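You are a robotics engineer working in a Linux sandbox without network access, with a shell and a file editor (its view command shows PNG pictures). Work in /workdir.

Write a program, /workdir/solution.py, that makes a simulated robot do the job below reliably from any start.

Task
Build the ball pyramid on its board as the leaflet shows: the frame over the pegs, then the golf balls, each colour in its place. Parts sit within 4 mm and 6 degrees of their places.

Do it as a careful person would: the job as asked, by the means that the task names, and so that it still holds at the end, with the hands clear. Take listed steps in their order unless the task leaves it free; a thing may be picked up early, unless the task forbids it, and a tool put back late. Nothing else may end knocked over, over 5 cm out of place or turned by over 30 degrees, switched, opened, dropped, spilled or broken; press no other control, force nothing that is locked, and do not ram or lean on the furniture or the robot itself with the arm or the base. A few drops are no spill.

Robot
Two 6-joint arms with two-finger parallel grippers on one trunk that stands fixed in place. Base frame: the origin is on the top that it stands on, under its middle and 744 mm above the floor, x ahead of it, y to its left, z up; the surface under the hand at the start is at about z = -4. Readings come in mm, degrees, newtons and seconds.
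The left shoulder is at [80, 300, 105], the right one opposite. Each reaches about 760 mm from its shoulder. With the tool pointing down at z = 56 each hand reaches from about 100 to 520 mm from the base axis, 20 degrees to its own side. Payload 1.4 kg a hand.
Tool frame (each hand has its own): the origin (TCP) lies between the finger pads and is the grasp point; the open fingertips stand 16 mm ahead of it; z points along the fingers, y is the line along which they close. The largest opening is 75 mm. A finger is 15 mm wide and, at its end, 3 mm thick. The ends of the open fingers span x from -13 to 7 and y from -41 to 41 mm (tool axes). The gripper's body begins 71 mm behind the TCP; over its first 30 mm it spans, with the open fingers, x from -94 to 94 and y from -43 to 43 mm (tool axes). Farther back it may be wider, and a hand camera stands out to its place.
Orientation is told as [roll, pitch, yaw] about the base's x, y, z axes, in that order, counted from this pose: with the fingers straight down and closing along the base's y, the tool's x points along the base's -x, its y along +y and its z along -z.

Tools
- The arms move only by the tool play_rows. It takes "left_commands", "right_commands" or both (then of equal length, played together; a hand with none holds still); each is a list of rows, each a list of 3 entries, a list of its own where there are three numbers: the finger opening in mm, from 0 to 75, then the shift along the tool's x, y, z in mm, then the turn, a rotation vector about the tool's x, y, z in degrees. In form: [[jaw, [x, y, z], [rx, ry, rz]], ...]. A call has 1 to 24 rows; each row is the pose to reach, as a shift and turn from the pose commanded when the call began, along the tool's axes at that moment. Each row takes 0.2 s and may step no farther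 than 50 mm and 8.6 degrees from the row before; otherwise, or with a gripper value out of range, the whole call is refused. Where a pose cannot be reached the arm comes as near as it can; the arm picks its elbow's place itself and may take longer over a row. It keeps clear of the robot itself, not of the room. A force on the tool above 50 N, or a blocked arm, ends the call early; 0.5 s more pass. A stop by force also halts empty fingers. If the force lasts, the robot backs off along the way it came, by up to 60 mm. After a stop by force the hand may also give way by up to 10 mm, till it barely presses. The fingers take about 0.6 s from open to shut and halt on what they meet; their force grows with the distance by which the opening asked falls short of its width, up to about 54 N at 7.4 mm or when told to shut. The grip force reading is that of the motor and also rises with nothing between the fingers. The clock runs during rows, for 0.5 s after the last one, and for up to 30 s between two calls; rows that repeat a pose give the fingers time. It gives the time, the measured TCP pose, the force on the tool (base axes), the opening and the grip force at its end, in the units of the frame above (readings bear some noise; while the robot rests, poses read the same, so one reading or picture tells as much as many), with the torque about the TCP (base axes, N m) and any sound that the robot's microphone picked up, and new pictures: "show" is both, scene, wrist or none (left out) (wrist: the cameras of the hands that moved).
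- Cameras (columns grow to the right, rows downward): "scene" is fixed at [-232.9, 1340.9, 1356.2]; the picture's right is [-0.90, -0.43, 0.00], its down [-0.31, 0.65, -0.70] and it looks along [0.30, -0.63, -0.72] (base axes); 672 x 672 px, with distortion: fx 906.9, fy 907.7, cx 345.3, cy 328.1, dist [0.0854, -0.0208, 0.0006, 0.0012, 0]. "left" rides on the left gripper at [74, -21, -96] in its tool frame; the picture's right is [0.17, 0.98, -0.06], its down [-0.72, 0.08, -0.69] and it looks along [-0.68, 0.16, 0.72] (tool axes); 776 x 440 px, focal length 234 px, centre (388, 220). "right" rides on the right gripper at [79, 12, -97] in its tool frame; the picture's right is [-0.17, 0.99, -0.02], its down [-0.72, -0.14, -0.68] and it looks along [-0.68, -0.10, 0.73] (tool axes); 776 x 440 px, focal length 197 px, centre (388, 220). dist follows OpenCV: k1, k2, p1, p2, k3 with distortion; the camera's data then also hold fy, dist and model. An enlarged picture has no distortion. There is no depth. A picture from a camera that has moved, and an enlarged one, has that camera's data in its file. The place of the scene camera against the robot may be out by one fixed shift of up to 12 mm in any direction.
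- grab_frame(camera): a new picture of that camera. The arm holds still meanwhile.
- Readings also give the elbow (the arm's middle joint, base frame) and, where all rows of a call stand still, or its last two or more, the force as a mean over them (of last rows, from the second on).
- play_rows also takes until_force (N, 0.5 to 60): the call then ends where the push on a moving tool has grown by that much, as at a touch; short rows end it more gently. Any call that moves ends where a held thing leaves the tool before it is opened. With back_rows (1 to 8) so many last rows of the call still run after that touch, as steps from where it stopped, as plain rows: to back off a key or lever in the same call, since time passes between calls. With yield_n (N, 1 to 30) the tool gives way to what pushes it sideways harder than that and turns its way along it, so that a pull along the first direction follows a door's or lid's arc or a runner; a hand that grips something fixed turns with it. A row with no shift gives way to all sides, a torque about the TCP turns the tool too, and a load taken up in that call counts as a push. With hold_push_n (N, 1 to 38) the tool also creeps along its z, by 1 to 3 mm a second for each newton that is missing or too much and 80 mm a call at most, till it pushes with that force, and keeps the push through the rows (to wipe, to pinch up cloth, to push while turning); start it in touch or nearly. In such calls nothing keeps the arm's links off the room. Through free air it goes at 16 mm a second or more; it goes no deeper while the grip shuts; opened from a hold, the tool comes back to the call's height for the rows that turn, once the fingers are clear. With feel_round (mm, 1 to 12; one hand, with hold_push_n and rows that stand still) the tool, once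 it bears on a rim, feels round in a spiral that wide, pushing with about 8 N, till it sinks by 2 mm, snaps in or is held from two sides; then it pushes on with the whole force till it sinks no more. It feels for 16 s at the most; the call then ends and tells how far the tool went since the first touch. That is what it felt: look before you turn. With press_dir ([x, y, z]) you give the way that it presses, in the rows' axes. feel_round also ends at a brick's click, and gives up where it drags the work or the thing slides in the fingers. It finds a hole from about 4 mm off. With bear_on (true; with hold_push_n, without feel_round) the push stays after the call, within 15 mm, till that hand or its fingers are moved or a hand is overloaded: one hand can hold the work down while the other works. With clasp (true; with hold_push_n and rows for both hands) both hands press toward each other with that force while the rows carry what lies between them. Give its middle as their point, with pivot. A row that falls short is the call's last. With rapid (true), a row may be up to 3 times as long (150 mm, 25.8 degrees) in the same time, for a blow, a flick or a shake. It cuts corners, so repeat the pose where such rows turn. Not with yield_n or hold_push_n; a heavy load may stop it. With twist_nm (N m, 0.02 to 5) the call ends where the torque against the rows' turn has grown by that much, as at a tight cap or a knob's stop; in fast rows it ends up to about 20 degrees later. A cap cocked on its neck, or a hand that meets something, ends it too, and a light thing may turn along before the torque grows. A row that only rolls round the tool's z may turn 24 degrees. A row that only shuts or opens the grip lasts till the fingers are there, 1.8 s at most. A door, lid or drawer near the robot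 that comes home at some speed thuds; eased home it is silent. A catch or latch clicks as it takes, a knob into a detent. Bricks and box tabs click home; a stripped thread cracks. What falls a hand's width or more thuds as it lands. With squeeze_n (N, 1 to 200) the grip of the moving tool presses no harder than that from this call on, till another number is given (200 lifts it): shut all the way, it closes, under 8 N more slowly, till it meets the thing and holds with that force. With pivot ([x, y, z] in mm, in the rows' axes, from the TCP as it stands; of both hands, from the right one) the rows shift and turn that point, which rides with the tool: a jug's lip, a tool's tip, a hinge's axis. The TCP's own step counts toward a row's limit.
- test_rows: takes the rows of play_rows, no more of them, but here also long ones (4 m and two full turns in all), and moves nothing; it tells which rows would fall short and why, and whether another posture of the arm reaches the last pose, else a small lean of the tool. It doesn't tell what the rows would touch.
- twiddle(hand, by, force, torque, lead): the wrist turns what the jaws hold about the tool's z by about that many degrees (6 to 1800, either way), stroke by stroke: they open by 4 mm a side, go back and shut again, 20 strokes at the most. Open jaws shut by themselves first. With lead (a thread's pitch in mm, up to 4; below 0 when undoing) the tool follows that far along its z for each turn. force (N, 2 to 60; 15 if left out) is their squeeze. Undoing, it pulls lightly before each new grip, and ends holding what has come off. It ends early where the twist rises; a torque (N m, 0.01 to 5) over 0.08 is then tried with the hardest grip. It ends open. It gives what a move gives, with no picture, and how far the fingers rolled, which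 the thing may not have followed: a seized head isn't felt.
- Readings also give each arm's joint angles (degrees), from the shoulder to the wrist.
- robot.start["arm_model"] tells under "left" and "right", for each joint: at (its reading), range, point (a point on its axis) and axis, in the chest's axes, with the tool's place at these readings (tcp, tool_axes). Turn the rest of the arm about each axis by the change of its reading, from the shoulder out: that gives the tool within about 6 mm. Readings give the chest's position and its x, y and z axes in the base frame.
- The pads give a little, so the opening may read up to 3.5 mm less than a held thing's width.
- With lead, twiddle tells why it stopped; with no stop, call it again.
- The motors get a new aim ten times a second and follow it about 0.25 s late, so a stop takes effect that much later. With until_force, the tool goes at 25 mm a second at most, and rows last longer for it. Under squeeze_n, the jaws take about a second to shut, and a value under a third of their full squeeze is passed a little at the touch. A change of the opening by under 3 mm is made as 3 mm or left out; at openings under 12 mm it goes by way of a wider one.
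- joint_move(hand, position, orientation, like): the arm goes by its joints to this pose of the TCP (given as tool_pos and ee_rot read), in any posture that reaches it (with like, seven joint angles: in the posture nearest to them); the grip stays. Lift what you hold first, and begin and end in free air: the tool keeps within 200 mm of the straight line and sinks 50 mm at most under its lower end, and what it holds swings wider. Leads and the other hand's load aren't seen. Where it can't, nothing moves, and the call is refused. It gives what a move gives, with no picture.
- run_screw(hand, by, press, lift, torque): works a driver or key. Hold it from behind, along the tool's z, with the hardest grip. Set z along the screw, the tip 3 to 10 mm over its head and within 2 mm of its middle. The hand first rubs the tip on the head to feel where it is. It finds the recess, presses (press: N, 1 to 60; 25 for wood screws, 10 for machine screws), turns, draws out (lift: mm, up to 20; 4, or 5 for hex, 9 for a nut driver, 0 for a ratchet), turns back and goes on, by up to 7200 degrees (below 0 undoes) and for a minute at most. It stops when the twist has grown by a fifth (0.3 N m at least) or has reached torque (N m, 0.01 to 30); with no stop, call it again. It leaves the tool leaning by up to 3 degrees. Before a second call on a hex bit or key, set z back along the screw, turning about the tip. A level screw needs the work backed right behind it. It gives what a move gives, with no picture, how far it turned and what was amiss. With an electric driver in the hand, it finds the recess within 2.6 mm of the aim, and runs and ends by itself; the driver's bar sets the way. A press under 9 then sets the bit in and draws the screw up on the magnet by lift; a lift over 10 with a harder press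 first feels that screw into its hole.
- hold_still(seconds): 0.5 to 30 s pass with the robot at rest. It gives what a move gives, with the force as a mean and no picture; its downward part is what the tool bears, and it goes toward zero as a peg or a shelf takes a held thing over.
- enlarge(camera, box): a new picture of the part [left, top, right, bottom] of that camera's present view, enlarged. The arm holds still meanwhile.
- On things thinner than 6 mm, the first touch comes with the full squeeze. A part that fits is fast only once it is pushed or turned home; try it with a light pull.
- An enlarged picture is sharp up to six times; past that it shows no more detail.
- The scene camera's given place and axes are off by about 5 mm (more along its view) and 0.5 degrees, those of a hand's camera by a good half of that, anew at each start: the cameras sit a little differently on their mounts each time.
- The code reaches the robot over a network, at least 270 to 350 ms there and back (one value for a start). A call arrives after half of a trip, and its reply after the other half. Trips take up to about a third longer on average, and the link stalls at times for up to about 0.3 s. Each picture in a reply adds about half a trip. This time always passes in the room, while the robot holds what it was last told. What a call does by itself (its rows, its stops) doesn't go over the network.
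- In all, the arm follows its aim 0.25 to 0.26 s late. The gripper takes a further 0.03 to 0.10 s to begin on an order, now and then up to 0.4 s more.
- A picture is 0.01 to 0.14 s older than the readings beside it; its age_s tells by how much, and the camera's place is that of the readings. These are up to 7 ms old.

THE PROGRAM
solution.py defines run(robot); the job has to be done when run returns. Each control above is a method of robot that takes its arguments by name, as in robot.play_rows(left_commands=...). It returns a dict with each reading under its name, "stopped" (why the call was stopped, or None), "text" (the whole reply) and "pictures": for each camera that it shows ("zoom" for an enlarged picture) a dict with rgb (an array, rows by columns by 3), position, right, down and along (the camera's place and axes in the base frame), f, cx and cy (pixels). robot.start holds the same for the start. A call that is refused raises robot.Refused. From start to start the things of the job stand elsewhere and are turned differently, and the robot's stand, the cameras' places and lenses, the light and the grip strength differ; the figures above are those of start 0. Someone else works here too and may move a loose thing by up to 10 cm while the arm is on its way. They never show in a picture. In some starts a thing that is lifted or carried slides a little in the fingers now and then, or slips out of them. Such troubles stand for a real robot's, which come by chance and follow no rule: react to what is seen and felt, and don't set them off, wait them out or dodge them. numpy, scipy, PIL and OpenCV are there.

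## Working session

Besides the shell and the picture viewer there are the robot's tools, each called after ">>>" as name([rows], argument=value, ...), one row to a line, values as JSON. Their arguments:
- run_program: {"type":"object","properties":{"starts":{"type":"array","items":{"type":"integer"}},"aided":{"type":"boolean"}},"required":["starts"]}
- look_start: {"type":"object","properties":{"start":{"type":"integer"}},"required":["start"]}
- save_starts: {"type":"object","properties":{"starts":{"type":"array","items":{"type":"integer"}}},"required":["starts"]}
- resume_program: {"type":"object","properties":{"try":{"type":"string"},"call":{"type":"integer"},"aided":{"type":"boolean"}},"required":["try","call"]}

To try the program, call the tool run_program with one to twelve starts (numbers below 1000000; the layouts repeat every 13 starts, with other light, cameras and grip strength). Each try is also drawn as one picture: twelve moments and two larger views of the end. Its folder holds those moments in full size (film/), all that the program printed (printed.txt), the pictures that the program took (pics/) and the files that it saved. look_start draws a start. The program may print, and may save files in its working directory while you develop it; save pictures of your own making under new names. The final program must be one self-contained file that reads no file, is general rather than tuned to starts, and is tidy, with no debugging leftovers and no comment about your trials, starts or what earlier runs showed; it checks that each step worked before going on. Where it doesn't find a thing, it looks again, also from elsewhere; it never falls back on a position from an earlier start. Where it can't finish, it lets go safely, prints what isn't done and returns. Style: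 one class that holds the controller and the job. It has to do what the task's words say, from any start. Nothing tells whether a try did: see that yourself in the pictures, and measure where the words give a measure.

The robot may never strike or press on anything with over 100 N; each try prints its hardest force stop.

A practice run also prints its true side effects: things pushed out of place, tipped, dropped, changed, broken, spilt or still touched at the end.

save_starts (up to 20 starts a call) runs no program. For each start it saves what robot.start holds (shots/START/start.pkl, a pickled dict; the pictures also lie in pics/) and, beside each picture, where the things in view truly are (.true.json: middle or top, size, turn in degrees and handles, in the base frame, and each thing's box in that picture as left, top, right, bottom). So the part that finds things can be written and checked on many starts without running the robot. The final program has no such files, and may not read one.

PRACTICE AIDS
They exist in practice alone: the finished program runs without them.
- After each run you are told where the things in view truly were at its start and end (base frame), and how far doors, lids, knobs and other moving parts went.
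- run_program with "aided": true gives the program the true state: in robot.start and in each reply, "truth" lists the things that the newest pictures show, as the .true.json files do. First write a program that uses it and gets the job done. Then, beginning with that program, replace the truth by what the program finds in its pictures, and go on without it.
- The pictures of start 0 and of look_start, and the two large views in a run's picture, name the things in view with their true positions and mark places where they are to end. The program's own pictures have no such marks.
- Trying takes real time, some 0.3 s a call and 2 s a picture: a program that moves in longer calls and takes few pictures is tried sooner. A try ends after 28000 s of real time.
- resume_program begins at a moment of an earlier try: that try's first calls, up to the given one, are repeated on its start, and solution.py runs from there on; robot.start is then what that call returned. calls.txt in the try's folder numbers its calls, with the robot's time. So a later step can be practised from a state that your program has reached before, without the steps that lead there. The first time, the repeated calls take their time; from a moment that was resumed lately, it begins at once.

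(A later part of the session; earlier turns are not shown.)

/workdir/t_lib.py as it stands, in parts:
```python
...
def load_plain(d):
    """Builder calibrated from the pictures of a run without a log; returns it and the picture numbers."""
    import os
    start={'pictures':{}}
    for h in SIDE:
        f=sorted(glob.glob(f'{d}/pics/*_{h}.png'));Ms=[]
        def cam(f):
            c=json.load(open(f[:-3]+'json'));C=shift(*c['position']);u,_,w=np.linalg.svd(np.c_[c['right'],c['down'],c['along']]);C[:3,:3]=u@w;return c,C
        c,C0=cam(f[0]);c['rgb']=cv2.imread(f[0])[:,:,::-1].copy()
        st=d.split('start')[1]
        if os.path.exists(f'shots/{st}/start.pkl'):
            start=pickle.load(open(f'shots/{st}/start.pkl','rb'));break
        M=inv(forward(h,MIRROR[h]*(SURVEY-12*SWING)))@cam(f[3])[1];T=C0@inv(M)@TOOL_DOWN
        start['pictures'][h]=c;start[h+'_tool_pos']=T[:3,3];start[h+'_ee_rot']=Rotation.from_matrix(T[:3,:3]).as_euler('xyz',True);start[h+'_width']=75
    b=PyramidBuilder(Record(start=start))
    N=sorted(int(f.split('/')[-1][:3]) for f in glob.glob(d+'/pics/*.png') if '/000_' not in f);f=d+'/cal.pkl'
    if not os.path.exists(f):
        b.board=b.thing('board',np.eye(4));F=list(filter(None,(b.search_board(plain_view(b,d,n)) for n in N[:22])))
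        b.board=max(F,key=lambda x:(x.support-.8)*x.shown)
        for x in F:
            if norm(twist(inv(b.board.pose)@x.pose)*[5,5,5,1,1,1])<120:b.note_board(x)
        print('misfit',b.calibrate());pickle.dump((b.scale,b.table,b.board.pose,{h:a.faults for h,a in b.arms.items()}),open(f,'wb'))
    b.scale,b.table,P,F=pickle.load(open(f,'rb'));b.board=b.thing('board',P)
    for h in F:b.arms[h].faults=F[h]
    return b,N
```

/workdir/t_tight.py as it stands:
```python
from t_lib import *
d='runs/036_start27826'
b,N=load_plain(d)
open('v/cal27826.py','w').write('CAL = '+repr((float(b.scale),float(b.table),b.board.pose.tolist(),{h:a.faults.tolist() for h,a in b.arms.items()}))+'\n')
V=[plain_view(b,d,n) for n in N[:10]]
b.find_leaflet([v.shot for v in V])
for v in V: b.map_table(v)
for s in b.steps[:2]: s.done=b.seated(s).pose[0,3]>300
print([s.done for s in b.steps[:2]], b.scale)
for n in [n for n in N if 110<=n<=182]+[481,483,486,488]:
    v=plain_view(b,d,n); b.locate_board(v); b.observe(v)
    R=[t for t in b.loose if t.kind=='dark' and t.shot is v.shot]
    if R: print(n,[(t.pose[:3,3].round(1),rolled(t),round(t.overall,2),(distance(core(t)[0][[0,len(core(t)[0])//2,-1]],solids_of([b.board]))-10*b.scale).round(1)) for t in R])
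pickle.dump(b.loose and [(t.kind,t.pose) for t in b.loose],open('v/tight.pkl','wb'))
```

View /workdir/v/end.png

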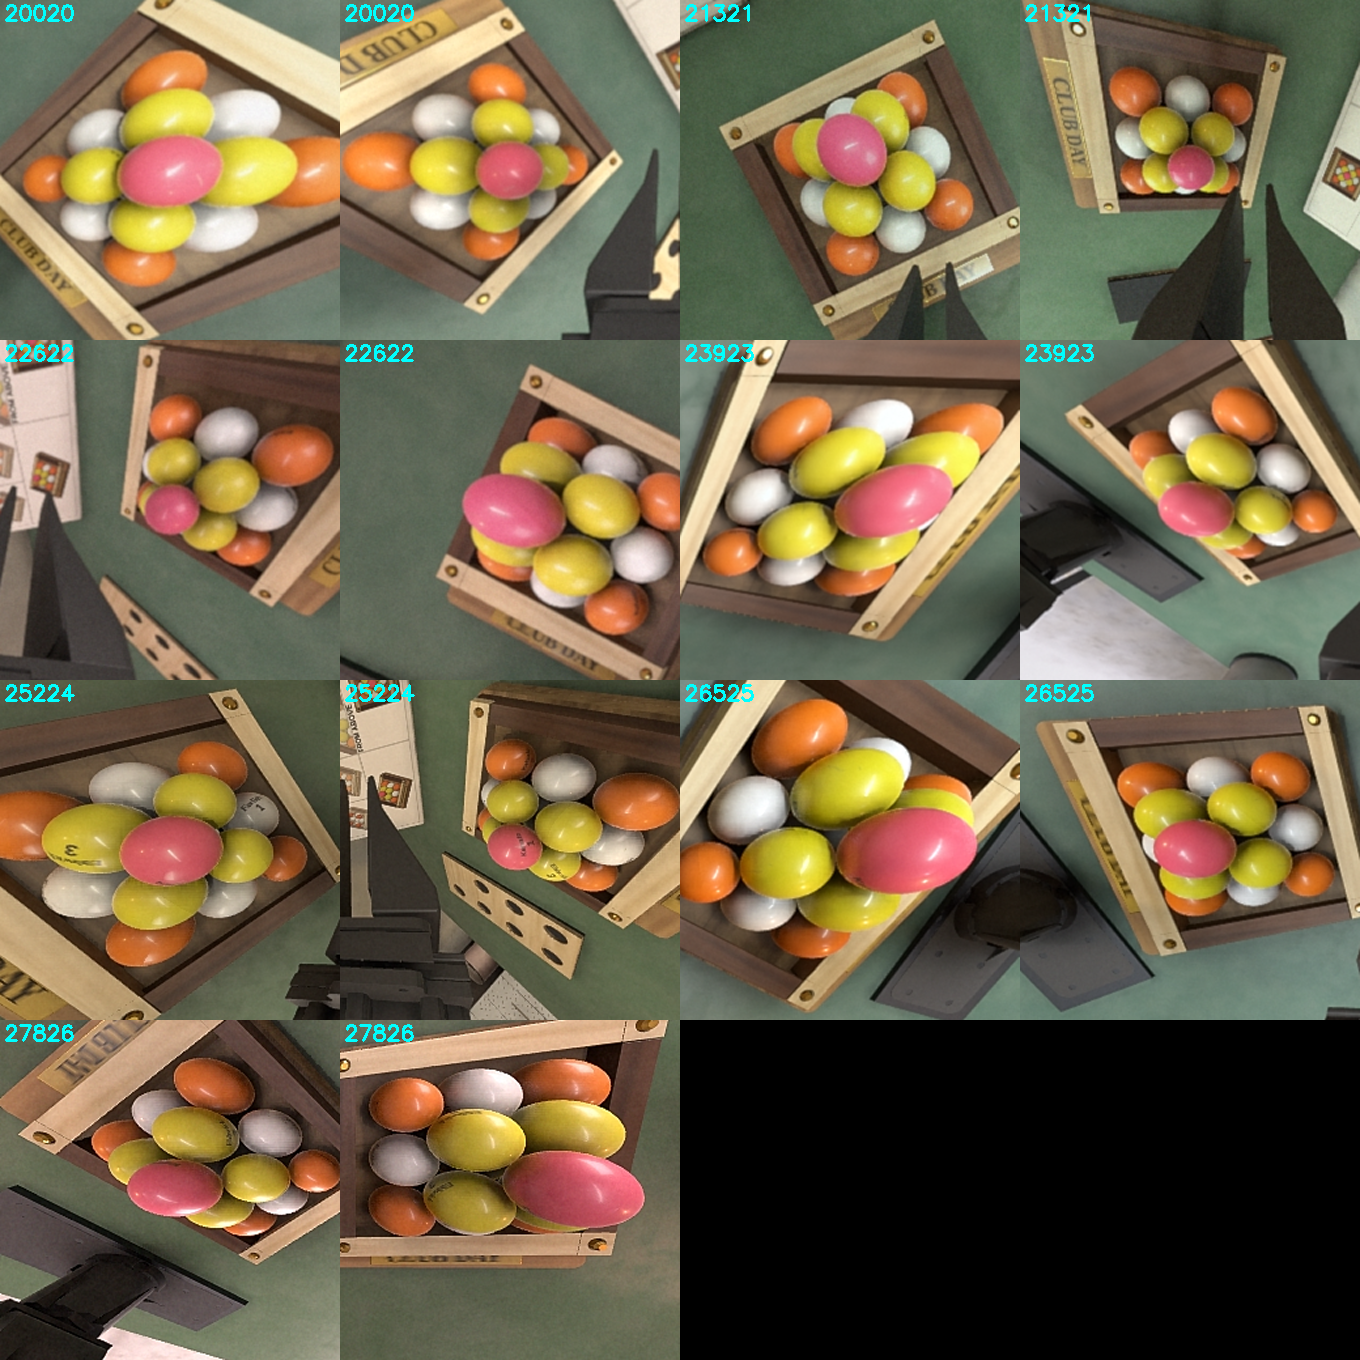

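```bash
cd /workdir && cat src/50_planning.py src/60_job.py
```

```text
    # ------------------------------------------------------------ planning

    def bearing(self, arm, point):
        x, y = point[:2] - SHOULDER[:2] * [1, SIDE[arm.hand]]
        return np.degrees(np.arctan2(y, x))

    def stretch(self, arm, thing):
        return norm(thing.pose[:2, 3] - SHOULDER[:2] * [1, SIDE[arm.hand]])

    def nearest_arm(self, thing):
        return min(self.arms.values(), key=lambda arm: self.stretch(arm, thing))

    def obstacles(self, arm, but=None):
        """What an arm has to keep clear of while the other one is parked."""
        other = self.partner(arm).hand
        return (solids_of(without(self.scene(), but)) + mast_solids()
                + arm_solids(other, MIRROR[other] * PARKED))

    def clearance(self, arm, q, jaw, solids):
        """The least room round a hand and its forearm, less a margin that grows from the tips.

        An arm that is nearly stretched out has no room either.
        """
        frames = arm_frames(arm.hand, q + joint_error(arm.faults, q))
        shoulder, elbow, wrist, palm, tool = foot_error(arm.hand, arm.faults) @ frames
        camera = apply(arm.lens.mount, corners((-14, 14), (-14, 14), (-32, -4)))
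        local = np.vstack([gripper_points(round(jaw)), camera, camera * [0.5, 1, 1] - [0, 0, 15]])
        hand, margin = apply(tool, local), 0.05 * (FINGERTIP - local[:, 2])
        links = np.vstack([np.linspace(elbow[:3, 3], wrist[:3, 3], 5),
                           apply(palm, [(0, 0, 0), (-60, 0, 0)])])
        gaps = distance(np.vstack([hand, links]), solids) - np.r_[margin, np.full(len(links), 50)]
        own = distance(apply(forward(arm.hand, q), local),
                       guard_solids() + arm_solids(arm.hand, q)[1:3]) - margin
        floor = np.r_[3 * (hand[:, 2] - self.table - margin), links[:, 2] - self.table - 50]
        bend = 5 * (FULL_STRETCH - norm((wrist - shoulder)[:3, 3]))
        return min(gaps.min(), own.min(), floor.min(), bend)

    def route(self, arm, goal):
        """Postures that lead to the goal, drawn up and in as far as it takes to pass clear."""
        def room(q):
            gaps = [distance(points, solids).min() - radius
                    for points, radius in map(core, self.carried(arm, q))]
            return min(gaps + [self.clearance(arm, q, max(arm.jaw, arm.width), solids)])

        def drawn_in(q, part):
            return q + part * (PARKED - q) * [0, 1, 1, 1, 1, 0]

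        solids, ends = self.obstacles(arm), (arm.aim, goal)
        known = [(self.tool(arm, q)[:3, 3], room(q)) for q in ends]
        routes = []
        for parts in sorted(itertools.product((0, 0.25, 0.55, 1), repeat=2), key=sum):
            knots = [ends[0], *map(drawn_in, ends, parts), goal]
            spare = np.inf
            for a, b in zip(knots, knots[1:]):
                count = 2 + int(abs((b - a) / [5, 5, 5, 10, 10, 15]).max())
                for q in np.linspace(a, b, count)[1:]:
                    here = self.tool(arm, q)[:3, 3]
                    need = min(30, *(had - 4 + 0.15 * norm(here - end) for end, had in known))
                    spare = min(spare, room(q) - need)
            routes.append((spare, knots[1:]))
            if spare >= 0:
                break
        spare, knots = max(routes, key=lambda route: route[0])
        return knots if spare > -20 else None

    def transfer(self, arm, goal):
        if norm(goal - arm.aim) < 0.01:
            return True
        knots = self.route(arm, goal)
        note('  NO ROUTE', arm.aim, goal) if not knots else None  #DEV
        return bool(knots) and self.move(arm, knots)

    def park(self, arm):
        parked = self.transfer(arm, MIRROR[arm.hand] * PARKED)
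        if parked and arm.adrift:
            self.anchor(arm)
        return parked

    def travel(self, arm, goal, jaw=None):
        """Park the other arm, then take this one to a posture, and its empty fingers to jaw."""
        arm.jaw = arm.jaw if arm.held or jaw is None else jaw
        if arm.adrift:
            self.park(arm)
        return self.park(self.partner(arm)) and self.transfer(arm, goal)

    def turnings(self, arm, thing):
        """The poses that look like a thing's own, with how awkward each is for the arm."""
        if thing.kind in RAIL_HOLE:
            poses = enumerate([thing.pose, squared(thing)])
            return [(awkward, pose @ turn(0, 0, yaw))
                    for awkward, pose in poses for yaw in (0, 180)]
        facing = shift(*thing.pose[:3, 3]) @ turn(0, 0, self.bearing(arm, thing.pose[:3, 3]))
        angles = corners((-35, -20, -8, 4, 15, 25, 35, 45, 53, 60), (-22, 0, 22),
                         np.arange(-112.5, 113, 7.5))
        if self.stretch(arm, thing) > FAR:
            angles = np.vstack([angles, corners(range(46, 63, 2), (-9, 0, 9), range(-48, 49, 4))])
        return [(abs(lean - 15) / 15 + abs(aside) / 20 + abs(roll) / 90,
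                 facing @ turn(0, -lean, 0) @ turn(aside, 0, 0) @ turn(0, 0, roll))
                for lean, aside, roll in angles]

    def grips(self, thing):
        """The poses in the tool's frame in which a thing may be held, with their drawbacks.

        A ball that is hard to reach is held by the very tips.  An upright rail is held deep and
        with one end under the camera; an overturned one by the upper half of its middle, so that
        it can be tipped.
        """
        if thing.kind in BALL_COLOURS:
            return [(0, shift(0, 0, 6) @ TOOL_DOWN), (8, shift(2, 0, 10) @ TOOL_DOWN)]
        roll, grips = rolled(thing), []
        tips, handiest = (1, 0) if roll else (3.5 - self.scale * RAIL_HIGH / 2, 28)
        for lean, along in corners((-25, -12, 0, 12, 25, 38), (-25, 0, 15, 28, 42)):
            up = tips + (gripper_points(0) @ turn(0, -lean, 0)[2, :3]).max()
            tool = shift(-along * self.scale, 0, up) @ turn(0, -lean, 0) @ TOOL_DOWN
            grips += [((abs(lean + 3) + abs(along - handiest)) / 12, inv(tool) @ turn(side, 0, 0))
                      for side in {roll, -roll % 360}]
        return sorted(grips, key=lambda grip: grip[0])

    def approach(self, arm, tool):
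        """The postures from a tool pose straight up, then back along the fingers."""
        return [self.posture(arm, shift(0, 0, up) @ tool @ shift(0, 0, -back))
                for up, back in ((0, 0), (12, 0), (RISE, 0), (RISE + 5, 20), (RISE + 10, 40))]

    def reach(self, arm, thing, grip, solids, placing, former=None):
        """The best way for an arm to take or leave a thing in its pose with this grip, or None.

        It keeps close to a former way, and shuns those that have failed.
        """
        width = extent(moved(thing, grip), 1)
        drops = (0, 2, 4, 7) if placing else (0,)
        jaws = ((0, width + 12), (0.5, width + 6)) if placing else ((0, width + 16), (3, width + 8))
        turnings = [(awkward, pose @ inv(grip)) for awkward, pose in self.turnings(arm, thing)]
        if former:
            turnings = [(apart(former.tool, tool)[0] / 4, tool) for _, tool in turnings]
        options = [(awkward + narrow + drop / 2, shift(0, 0, drop) @ tool, drop, jaw)
                   for awkward, tool in turnings for drop in drops for narrow, jaw in jaws]
        nearby = [part for part in solids if distance(thing.pose[:3, 3], [part]) < 90]
        best = Record(cost=np.inf)
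        for cost, tool, drop, jaw in sorted(options, key=lambda option: option[0]):
            if cost >= best.cost:
                break
            if joint_room(self.posture(arm, tool)) < 1:
                continue
            hand = apply(tool, gripper_points(round(jaw)))
            cost += 4 * (not on_grid(self.bare, hand[hand[:, 2] < self.table + TRAY_HIGH]).all())
            cost += sum(5 * np.exp(-norm(apart(failed, tool) / 30) ** 2) for failed in self.mishaps)
            room = distance(hand, nearby).min()
            if room < 0 or cost + ROOM - room >= best.cost:
                continue
            postures = self.approach(arm, tool)
            slack = min(map(joint_room, postures))
            points, radius = core(moved(thing, self.tool(arm, postures[3]) @ grip))
            room = min(ROOM, slack, distance(points, nearby).min() - radius)
            for q in postures:
                if room > 0 and cost + ROOM - room < best.cost:
                    room = min(room, self.clearance(arm, q, jaw, solids))
            if room > 0 and cost + ROOM - room < best.cost:
                best = Record(cost=cost + ROOM - room, tool=tool, drop=drop, jaw=jaw,
                              hover=postures[-1])
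        return best if best.cost < np.inf else None

    def way(self, arm, thing, grip, former=None):
        """A way to take a thing or to leave the held one; failing that, one that may graze."""
        solids, placing = self.obstacles(arm, thing), arm.held is not None
        return (self.reach(arm, thing, grip, solids, placing, former)
                or self.reach(arm, thing, grip, thinned(solids, 2), placing, former))

    def plan(self, thing, goals, limit):
        """The best arm and grip to carry a thing to one of the goals, or None within the limit."""
        best = Record(cost=limit)
        for arm in self.arms.values():
            solids = self.obstacles(arm, thing)
            within = [goal for goal in goals
                      if max(self.stretch(arm, thing), self.stretch(arm, goal)) < OUT_OF_REACH]
            for cost, grip in self.grips(thing):
                taking = within and cost < best.cost and self.reach(arm, thing, grip, solids, False)
                for goal in within if taking else ():
                    leaving = self.reach(arm, goal, grip, solids, True)
                    if leaving and cost + taking.cost + leaving.cost < best.cost:
                        best = Record(cost=cost + taking.cost + leaving.cost, arm=arm, grip=grip,
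                                      thing=thing, goal=goal)
        return best if best.cost < limit else None

    def free_spots(self, thing, near, count):
        """A thing as it would be let go at bare places of the table, those near a point first."""
        inland = cv2.erode(self.top, np.ones((25, 25)), borderValue=0)
        room = CELL * cv2.distanceTransform(self.bare & inland, cv2.DIST_L2, 3)
        middles = grid_at(self.table + extent(thing, 2) / 2)[::8, ::8].reshape(-1, 3)
        solids, spots = solids_of(without(self.scene(), thing)), []
        for middle in sorted(middles, key=lambda middle: norm(middle[:2] - near)):
            for yaw in (0, 30, -30, 60, -60, 90) if thing.kind in RAIL_HOLE else (0,):
                spot = moved(thing, shift(*middle) @ turn(0, 0, yaw))
                points, radius = core(spot)
                if (on_grid(room, points).min() > radius + 20
                        and distance(points, solids + solids_of(spots)).min() > radius + 25):
                    spots.append(spot)
            if len(spots) >= count:
                break
        spots = [moved(spot, spot.pose @ turn(roll, 0, 0))
                 for spot in spots for roll in TIPPING[abs(rolled(thing))]]
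        for spot in spots:
            spot.pose[2, 3] = self.table + extent(spot, 2) / 2
        return spots

    # ------------------------------------------------------------ checking

    def locate_board(self, view):
        """Correct the board's pose from a view that shows a part of it, or where it has gone."""
        def refit(rough):
            level = untwist(twist(rough.pose) * [0, 0, 1, 1, 1, 0])
            level[2, 3] = self.table + self.scale * BOARD_HIGH
            spread = (0.05, 0.05, 2, 5, 5, 0.5)
            fit = self.fit(view, self.pyramid_at(level), self.loose, spread, 7, 3)
            note('  board', twist(inv(self.board.pose) @ fit.pose), 'sup %.2f' % fit.support, fit.shown)  #DEV
            return fit if fit.support > 0.6 and fit.shown > 60 else None

        fit = refit(self.board)
        found = not fit and self.search_board(view)
        fit = refit(found) if found else fit
        self.board = fit or self.board
        return fit is not None

    def ball_sits(self, view, step):
        """Whether a step's ball is in its place, or None if the view can't tell."""
        ball = self.seated(step)
        fit = self.confirm(view, ball)
        if fit:
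            return norm((fit.pose - ball.pose)[:3, 3] * [1, 1, 0.5]) < 6
        shades = self.shades(view, ball, step.kind, self.beside(ball))
        return False if len(shades) > 15 and shades.mean() < 0.2 else None

    def rail_sits(self, view, step):
        """Whether a step's rail is right down on its pegs, or None if the view can't tell.

        A rail that hangs on the pegs is listed as loose.
        """
        rail, fits = self.seated(step), []
        for first, second in corners((0, 8, 15), (0, 8, 15)):
            slope = np.degrees((first - second) / 2 / RAIL_HOLE[step.kind])
            guess = moved(rail, rail.pose @ shift(0, 0, (first + second) / 2) @ turn(0, slope, 0))
            fits.append(self.fit(view, [guess], self.beside(rail),
                                 (0.05, 0.3, 0.1, 0.5, 0.2, 0.3), 2.5))
        if parallax(rail, view) < 0.45:
            return False if fits[0].shown > 90 and fits[0].overall < 0.4 else None
        fit = max(fits, key=lambda fit: fit.overall)
        note('  rail', step.kind, 'par %.2f' % parallax(rail, view), fits[0].shown, np.array([f.overall for f in fits]), truth_off(rail))  #DEV
        sits = fits[0].overall > max(0.65, fit.overall - 0.04)
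        if not sits and fit.overall > 0.75:
            self.enter(fit)
        return sits

    def judge(self, view, steps):
        """Check these steps in a view.  What sits is no longer loose, and no rail is spare."""
        for step in steps:
            sits = (self.ball_sits if step.kind in BALL_COLOURS else self.rail_sits)(view, step)
            note('  JUDGED', step.kind, sits, truth_off(self.seated(step))) if sits is not None and sits != step.done else None  #DEV
            step.judged = sits is not None
            step.done = sits if step.judged else step.done
        kinds = BALL_COLOURS + tuple(step.kind for step in self.steps if not step.done)
        self.loose = [thing for thing in self.loose if thing.kind in kinds
                      and all(overlap(thing, part) < 0.4 for part in self.pyramid())]

    def side_postures(self, arm, steps):
        """For each step's rail the lookouts that show its height best, until it has been judged."""
        lookouts = self.lookouts(arm, self.board.pose)
        for step in steps:
            step.judged = False
            lookouts.sort(key=functools.partial(parallax, self.seated(step)), reverse=True)
            yield from (lookout.q for lookout in lookouts[:4] if not step.judged)

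    def inspect(self):
        """Look the board over from several places.  False if it wasn't seen where it stood."""
        arm, seen = self.nearest_arm(self.board), False
        last = self.pyramid()[-1].kind
< truncated lines 275-290 >
...ote('SEARCH')  #DEV
        shots = self.survey()
        if any(map(self.locate_board, self.views(shots))):
            self.inspect()
        for view in self.views(shots):
            self.observe(view)
        for view in self.views(shots):
            self.seek_strays(view)
        note(' found', ''.join(sorted(t.kind[0] for t in self.loose)))  #DEV

    def look_round(self, arm, kind):
        """Look from where a hand is, then from round that place while a part is missing."""
        def views():
            yield self.look(arm)
            place = shift(*self.tool(arm)[:2, 3], self.table)
            yield from self.tour(arm, self.viewpoints(arm, place, 3))

        for view in views():
            self.observe(view)
            self.seek_strays(view)
            note(' round', [(t.pose[:3, 3].round(), rolled(t), round(t.overall, 2), truth_off(t)) for t in self.loose if t.kind == kind and t.shot is view.shot], truth_tilt(kind), dict(self.missing()))  #DEV
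            if kind not in self.missing():
                break

    # ------------------------------------------------------------ picking and placing

    def holds(self, arm):
        """Whether the fingers are still kept apart by the thing that they took."""
        if arm.held and not -6 < arm.width - extent(arm.held, 1) < 3:
            note('  LOST', arm.width, self.tool(arm)[:3, 3])  #DEV
            arm.held = None
        return arm.held is not None

    def shun(self, way):
        """Note that a way has failed."""
        self.mishaps.append(way.tool)
        return False

    def withdraw(self, arm):
        return self.move(arm, self.approach(arm, self.tool(arm))[1:], pace=0.5)

    def pick(self, arm, thing, grip):
        """Look at a thing from close by, grip it and lift it."""
        way = None
        for looks in range(4):
            way = self.way(arm, thing, grip, way)
            if not way:
                return False
            if looks and abs(way.hover - arm.aim).max() < 9:
                break
            if looks == 3 or not self.travel(arm, way.hover, way.jaw):
                return self.shun(way)
            view = self.look(arm)
            was = thing.pose  #DEV
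            self.observe(view)
            note('  hover', thing.kind, 'seen', thing.shot is view.shot, thing.pose[:3, 3], rolled(thing), 'moved', (thing.pose - was)[:3, 3], 'sup %.2f' % thing.support, thing.shown, 'truth', truth_off(thing))  #DEV
            if thing.shot is not view.shot:
                self.loose = without(self.loose, thing)
                return self.shun(way)
        arm.jaw = way.jaw
        if self.glide(arm, shift(0, 0, RISE) @ way.tool, 3) < 12:
            fit = self.fit(self.look(arm), [thing], without(self.scene(), thing),
                           (0.05, 0.05, 0.3, 2, 2, 1), 8, 4)
            note('  rise', (fit.pose - thing.pose)[:3, 3], 'sup %.2f %.2f' % (fit.support, fit.overall), fit.shown)  #DEV
            tool = fit.pose @ inv(thing.pose) @ way.tool
            if fit.overall > 0.6 and self.glide(arm, tool, 3) < 6:
                self.set_jaw(arm, 0)
                arm.held = moved(thing, grip)
                note('  width', arm.width, round(extent(arm.held, 1), 1), (self.tool(arm) - tool)[:3, 3])  #DEV
                if self.holds(arm):
                    self.loose = without(self.loose, thing)
                else:
                    self.set_jaw(arm, way.jaw)
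        self.withdraw(arm)
        return self.holds(arm) or self.shun(way)

    def measure_load(self, arm, view):
        """Correct the pose of the held thing, which may have slid or swung in the fingers.

        False if it is gone, or is a rail that can't be made out.
        """
        def best(changes, spread, reaches):
            pads = self.tool(arm) @ shift(0, 0, FINGERTIP / 2)
            guesses = [moved(load, pads @ turn(0, swing, 0) @ inv(pads) @ load.pose
                             @ shift(slide, 0, 0)) for swing, slide in changes]
            return max((self.fit(view, [guess], [], spread, reach, 3)
                        for guess in guesses for reach in reaches), key=lambda fit: fit.support)

        view.load = []
        if not self.holds(arm):
            return False
        load, ball = self.carried(arm)[0], arm.held.kind in BALL_COLOURS
        spread = (0.1, 0.1, 0.1, 3, 1, 3) if ball else (0.1, 1, 0.5, 8, 1, 0.7)
        fit, least = best([(0, 0)], spread, (5, 10, 20)), 0.55
        plain = fit.support  #DEV
        if not ball and fit.support < 0.75:
            swung = best(corners(range(-45, 46, 5), range(-20, 21, 10)), spread, (10,))
            if swung.support > fit.support + 0.12:
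                fit, least = swung, 0.72
        note('  load', twist(inv(arm.held.pose) @ inv(self.tool(arm)) @ fit.pose), '%.2f %.2f' % (plain, fit.support), fit.shown, truth_off(fit))  #DEV
        if fit.support > least:
            arm.held.pose = inv(self.tool(arm)) @ fit.pose
        view.load = self.carried(arm)
        return ball or fit.support > least

    def take_aim(self, arm):
        """Measure the held part and the board in one picture."""
        view = self.look(arm)
        return self.measure_load(arm, view) and self.locate_board(view)

    def seat_rail(self, arm, seat):
        """Lower a rail over its pegs and let it go.  False if it missed them.

        The laps clear each other where all rails lie outwards, so a finger strokes it that way;
        if it has caught on a lap, right into the corners.
        """
        def height():
            return (self.carried(arm)[0].pose - seat)[2, 3]

        to_tool = inv(arm.held.pose)
        outwards = np.sign(seat[:3, 1] @ (seat - self.board.pose)[:3, 3])
        self.glide(arm, seat @ shift(0, 0, 5) @ to_tool, 3)
        note('  engaged', round(height(), 1))  #DEV
        if not self.holds(arm) or height() > 9.7 * self.scale:
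            return False
        pressed, pushed = seat @ shift(0, 3.5 * outwards, -2), seat @ shift(0, 8 * outwards, -1)
        self.move(arm, [self.posture(arm, pressed @ to_tool)], pace=0.08)
        note('  seat', twist(inv(seat) @ self.carried(arm)[0].pose), 'F', LOG.last[arm.hand + '_force'])  #DEV
        caught = arm.held.kind == "light" and height() > 3
        strokes = [self.stroke(arm, pushed, side, caught) for side in (1, -1)]
        self.release(arm, self.scale * RAIL_WIDE + 6)
        for tool in [pushed @ to_tool] + strokes:
            self.glide(arm, tool, np.inf)
            note('  stroke', (inv(seat) @ tool @ inv(to_tool))[:3, 3], (inv(seat) @ self.tool(arm))[:3, 3] - to_tool[:3, 3])  #DEV
        self.glide(arm, seat @ to_tool, 2.5)
        return True

    def stroke(self, arm, rail, side, long):
        """The tool's pose a little along the held rail, or in the corner if the way is clear."""
        to_tool, jaw = inv(arm.held.pose), self.scale * RAIL_WIDE + 6
        fingers = apply(to_tool, gripper_points(round(jaw)))
        ahead = (side * fingers[fingers[:, 2] < RAIL_HIGH / 2 + 2, 0]).max()
        corner = self.scale * (PEG_X - RAIL_WIDE / 2) - ahead
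        tools = [rail @ shift(side * along, 0, 0) @ to_tool
                 for along in np.linspace(8, corner + 5, 12)]
        solids = solids_of(self.loose + [self.leaflet]) + self.robot_solids(arm)
        postures = (self.posture(arm, tool) for tool in tools)
        rooms = (min(joint_room(q), self.clearance(arm, q, jaw, solids)) for q in postures)
        return tools[-1] if long and min(rooms) > 1 else tools[0]

    def release(self, arm, jaw):
        self.set_jaw(arm, jaw)
        arm.held = None

    def seat_ball(self, arm, seat, jaw):
        """Lower a ball into its place and let it go.  False if it didn't get there."""
        there = self.glide(arm, seat @ inv(arm.held.pose), 2.5) < 9 and self.holds(arm)
        if there:
            self.release(arm, jaw)
        return there

    def set_down(self, arm, step, way):
        """Line the held part up over its place, lower it and let it go.  False if that failed."""
        on_board = inv(self.board.pose) @ way.tool @ arm.held.pose
        above = shift(0, 0, RISE - (RAIL_HIGH / 2 if step.kind == "light" else 0))
        for allowed in (2, 2, 2.5, 3, 3, 4):
            tool = above @ self.board.pose @ on_board @ inv(arm.held.pose)
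            if self.glide(arm, tool, 1.3) > 15 or not self.take_aim(arm):
                break
            seat = self.board.pose @ on_board
            off = misplacement(self.carried(arm)[0], seat)
            note('  off', *off)  #DEV
            if max(*norm(off[:, :2], axis=1), np.ptp(off[:, 2]) / 3) < allowed:
                if (self.seat_ball(arm, seat, way.jaw) if step.kind in BALL_COLOURS
                        else self.seat_rail(arm, shift(0, 0, -way.drop) @ seat)):
                    return True
                if not self.holds(arm):
                    break
        return False

    def place(self, arm, step):
        """Set the held part into its place on the board, and see whether it sits."""
        way = None
        for looks in range(4):
            way = self.way(arm, self.seated(step), arm.held.pose, way)
            if not way:
                return False
            if looks and abs(way.hover - arm.aim).max() < 9:
                break
            if looks == 3 or not (self.travel(arm, way.hover) and self.take_aim(arm)):
                return self.shun(way)
        note('  way %.1f' % way.cost, way.hover, 'drop %.0f' % (way.tool @ arm.held.pose - self.seated(step).pose)[2, 3])  #DEV
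        step.done = self.set_down(arm, step, way)
        self.withdraw(arm)
        view = self.look(arm)
        if step.done and self.locate_board(view):
            self.judge(view, [step])
            self.observe(view)
        note('  placed', step.done, 'truth', truth_off(self.seated(step)))  #DEV
        return step.done or self.shun(way)

    def lay_down(self, arm, spot):
        """Lay the held thing on the table if the spot is in reach and proves to be free."""
        way = self.holds(arm) and self.way(arm, spot, arm.held.pose)
        if not way or not self.travel(arm, way.hover):
            return
        view = self.look(arm)
        if self.measure_load(arm, view):
            way = self.way(arm, spot, arm.held.pose, way) or way
        self.observe(view)
        note('  lay', spot.pose[:3, 3], round(gap(spot, self.scene())), way.hover, way.drop)  #DEV
        if gap(spot, self.scene()) < 15 or not (self.holds(arm) and self.travel(arm, way.hover)):
            return
        if all(self.glide(arm, shift(0, 0, up) @ way.tool, 3) < np.inf
               for up in (RISE, -way.drop - 2)):
            self.release(arm, way.jaw)
            self.glide(arm, self.tool(arm) @ shift(0, 0, -15), np.inf)
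        self.withdraw(arm)

    def let_go(self, arm):
        """Lay down what a hand holds, somewhere ahead of it."""
        if self.holds(arm):
            ahead = self.tool(arm, MID_REACH + SWING * arm.q)[:2, 3]
            for spot in self.free_spots(moved(arm.held, TOOL_DOWN @ arm.held.pose), ahead, 20):
                self.lay_down(arm, spot)

    # ------------------------------------------------------------ the job

    def open_steps(self):
        """The steps that come next: those of one kind, but the middle ball on its own."""
        undone = [step for step in self.steps if not step.done]
        if undone and not undone[0].seat[:2, 3].any():
            return undone[:1]
        return [step for step in undone if step.kind == undone[0].kind]

    def next_move(self):
        """A plan to seat a part; else to turn one over, bring it within reach or clear its way."""
        def precedence(part):
            remoteness = norm((part.pose - self.board.pose)[:2, 3])
            on_top = part.kind in RAIL_HOLE and self.raised(part)
            return on_top * part.pose[2, 3], remoteness < 120, remoteness

        def aside(thing):
            spots = self.free_spots(thing, HANDOVER, 10 if rolled(thing) else 5)
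            return self.plan(thing, spots, np.inf)

        seats = [self.seated(step) for step in self.open_steps()]
        parts = sorted((thing for thing in self.loose if thing.kind == seats[0].kind),
                       key=precedence, reverse=True)
        blockers = [thing for thing in self.loose if gap(thing, seats + parts) < 8]
        awkward = [part for part in parts if self.stretch(self.nearest_arm(self.board), part) > 520]
        for limit, movable in ((EASY, awkward), (np.inf, blockers + parts)):
            for part in parts:
                free = [seat for seat in seats if gap(seat, without(self.loose, part)) > -2]
                plan = aside(part) if rolled(part) else self.plan(part, free, limit)
                if plan:
                    return plan
            for plan in filter(None, map(aside, movable)):
                return plan
        return None

    def advance(self):
        """Make one move and check it.  False if the table has to be searched."""
        plan = self.next_move()
        note('STEP', plan and (plan.thing.kind, plan.arm.hand, plan.thing.pose[:3, 3], rolled(plan.thing), plan.goal.pose[:3, 3], round(float(plan.cost), 1)))  #DEV
        if not plan:
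            return False
        arm, kind = plan.arm, plan.thing.kind
        step = self.pick(arm, plan.thing, plan.grip) and getattr(plan.goal, "step", None)
        note(' PICK FAILED') if step is False else None  #DEV
        if step and self.place(arm, step):
            stage_done = all(other.done for other in self.steps if other.kind == kind)
            return self.inspect() if stage_done and kind in ("dark", "light", "pink") else True
        note(' PLACE FAILED') if step else None  #DEV
        if not step:
            self.lay_down(arm, plan.goal)
        self.let_go(arm)
        self.look_round(arm, kind)
        return not step or self.inspect()

    def build(self):
        """Work until the pyramid stands, or until it no longer grows."""
        if not any(self.learn_scene() for _ in SURVEY_OFFSETS):
            return
        most, setbacks = 0, 0
        while setbacks < PATIENCE and self.open_steps():
            if not self.advance():
                self.search()
            if any(map(self.holds, self.arms.values())):
                break
            count = sum(step.done for step in self.steps)
            most, setbacks = (count, 0) if count > most else (most, setbacks + 1)

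    def finish(self):
        """Put down what is held, draw the hands back and say what is left to do."""
        for arm in self.arms.values():
            self.let_go(arm)
            self.park(arm)
        left = [step.kind + (" rail" if step.kind in RAIL_HOLE else " ball")
                for step in self.steps if not step.done]
        print("Not in place: " + ", ".join(left) if left else "The pyramid is built.")


def run(robot):
    builder = PyramidBuilder(robot)
    try:
        builder.build()
    finally:
        builder.finish()
```

```bash
cd /workdir && sed -i "s/start\[h+'_width'\]=75$/start[h+'_width']=75;start[h+'_joint angles']=None/" t_lib.py && grep -n "joint angles" t_lib.py src/*.py && time ./py t_tight.py
```

```text
t_lib.py:132:        start['pictures'][h]=c;start[h+'_tool_pos']=T[:3,3];start[h+'_ee_rot']=Rotation.from_matrix(T[:3,:3]).as_euler('xyz',True);start[h+'_width']=75;start[h+'_joint angles']=None
src/10_head.py:220:    """True minus read joint angles: fixed offsets, and sag under the arm's weight."""
src/30_moving.py:29:            arm.width, arm.angles = reply[f"{hand}_width"], reply[f"{hand}_joint angles"]
misfit [0.54 0.88 0.57 1.12 1.31 0.76 1.02 0.89 0.75 0.67 1.01 0.25 1.59 0.97 1.52 0.99]
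[np.False_, np.True_] 0.9543147645120784
115 [(array([ 318.7, -129.1,    2.6]), 0, np.float64(0.75), array([ 8. ,  9.2, 10.4]))]
145 [(array([ 324.9, -127.9,    3.1]), 0, np.float64(0.98), array([ 7.2,  8.4, 10.1]))]
147 [(array([ 323.5, -129. ,    3.1]), 0, np.float64(0.96), array([7. , 8. , 9.3]))]
178 [(array([ 324.6, -126.6,    2.1]), 0, np.float64(0.98), array([ 7.5,  8.7, 10.1]))]
180 [(array([ 324.6, -128.9,    2.4]), 0, np.float64(0.87), array([6.9, 7.8, 9.2]))]
486 [(array([ 324.4, -128.5,    2. ]), 0, np.float64(0.94), array([7. , 8. , 9.7]))]
488 [(array([ 325.1, -129.6,    2. ]), 0, np.float64(0.89), array([7.2, 8. , 9.4]))]
real	1m7.688s
user	1m11.070s
sys	0m1.106s
```

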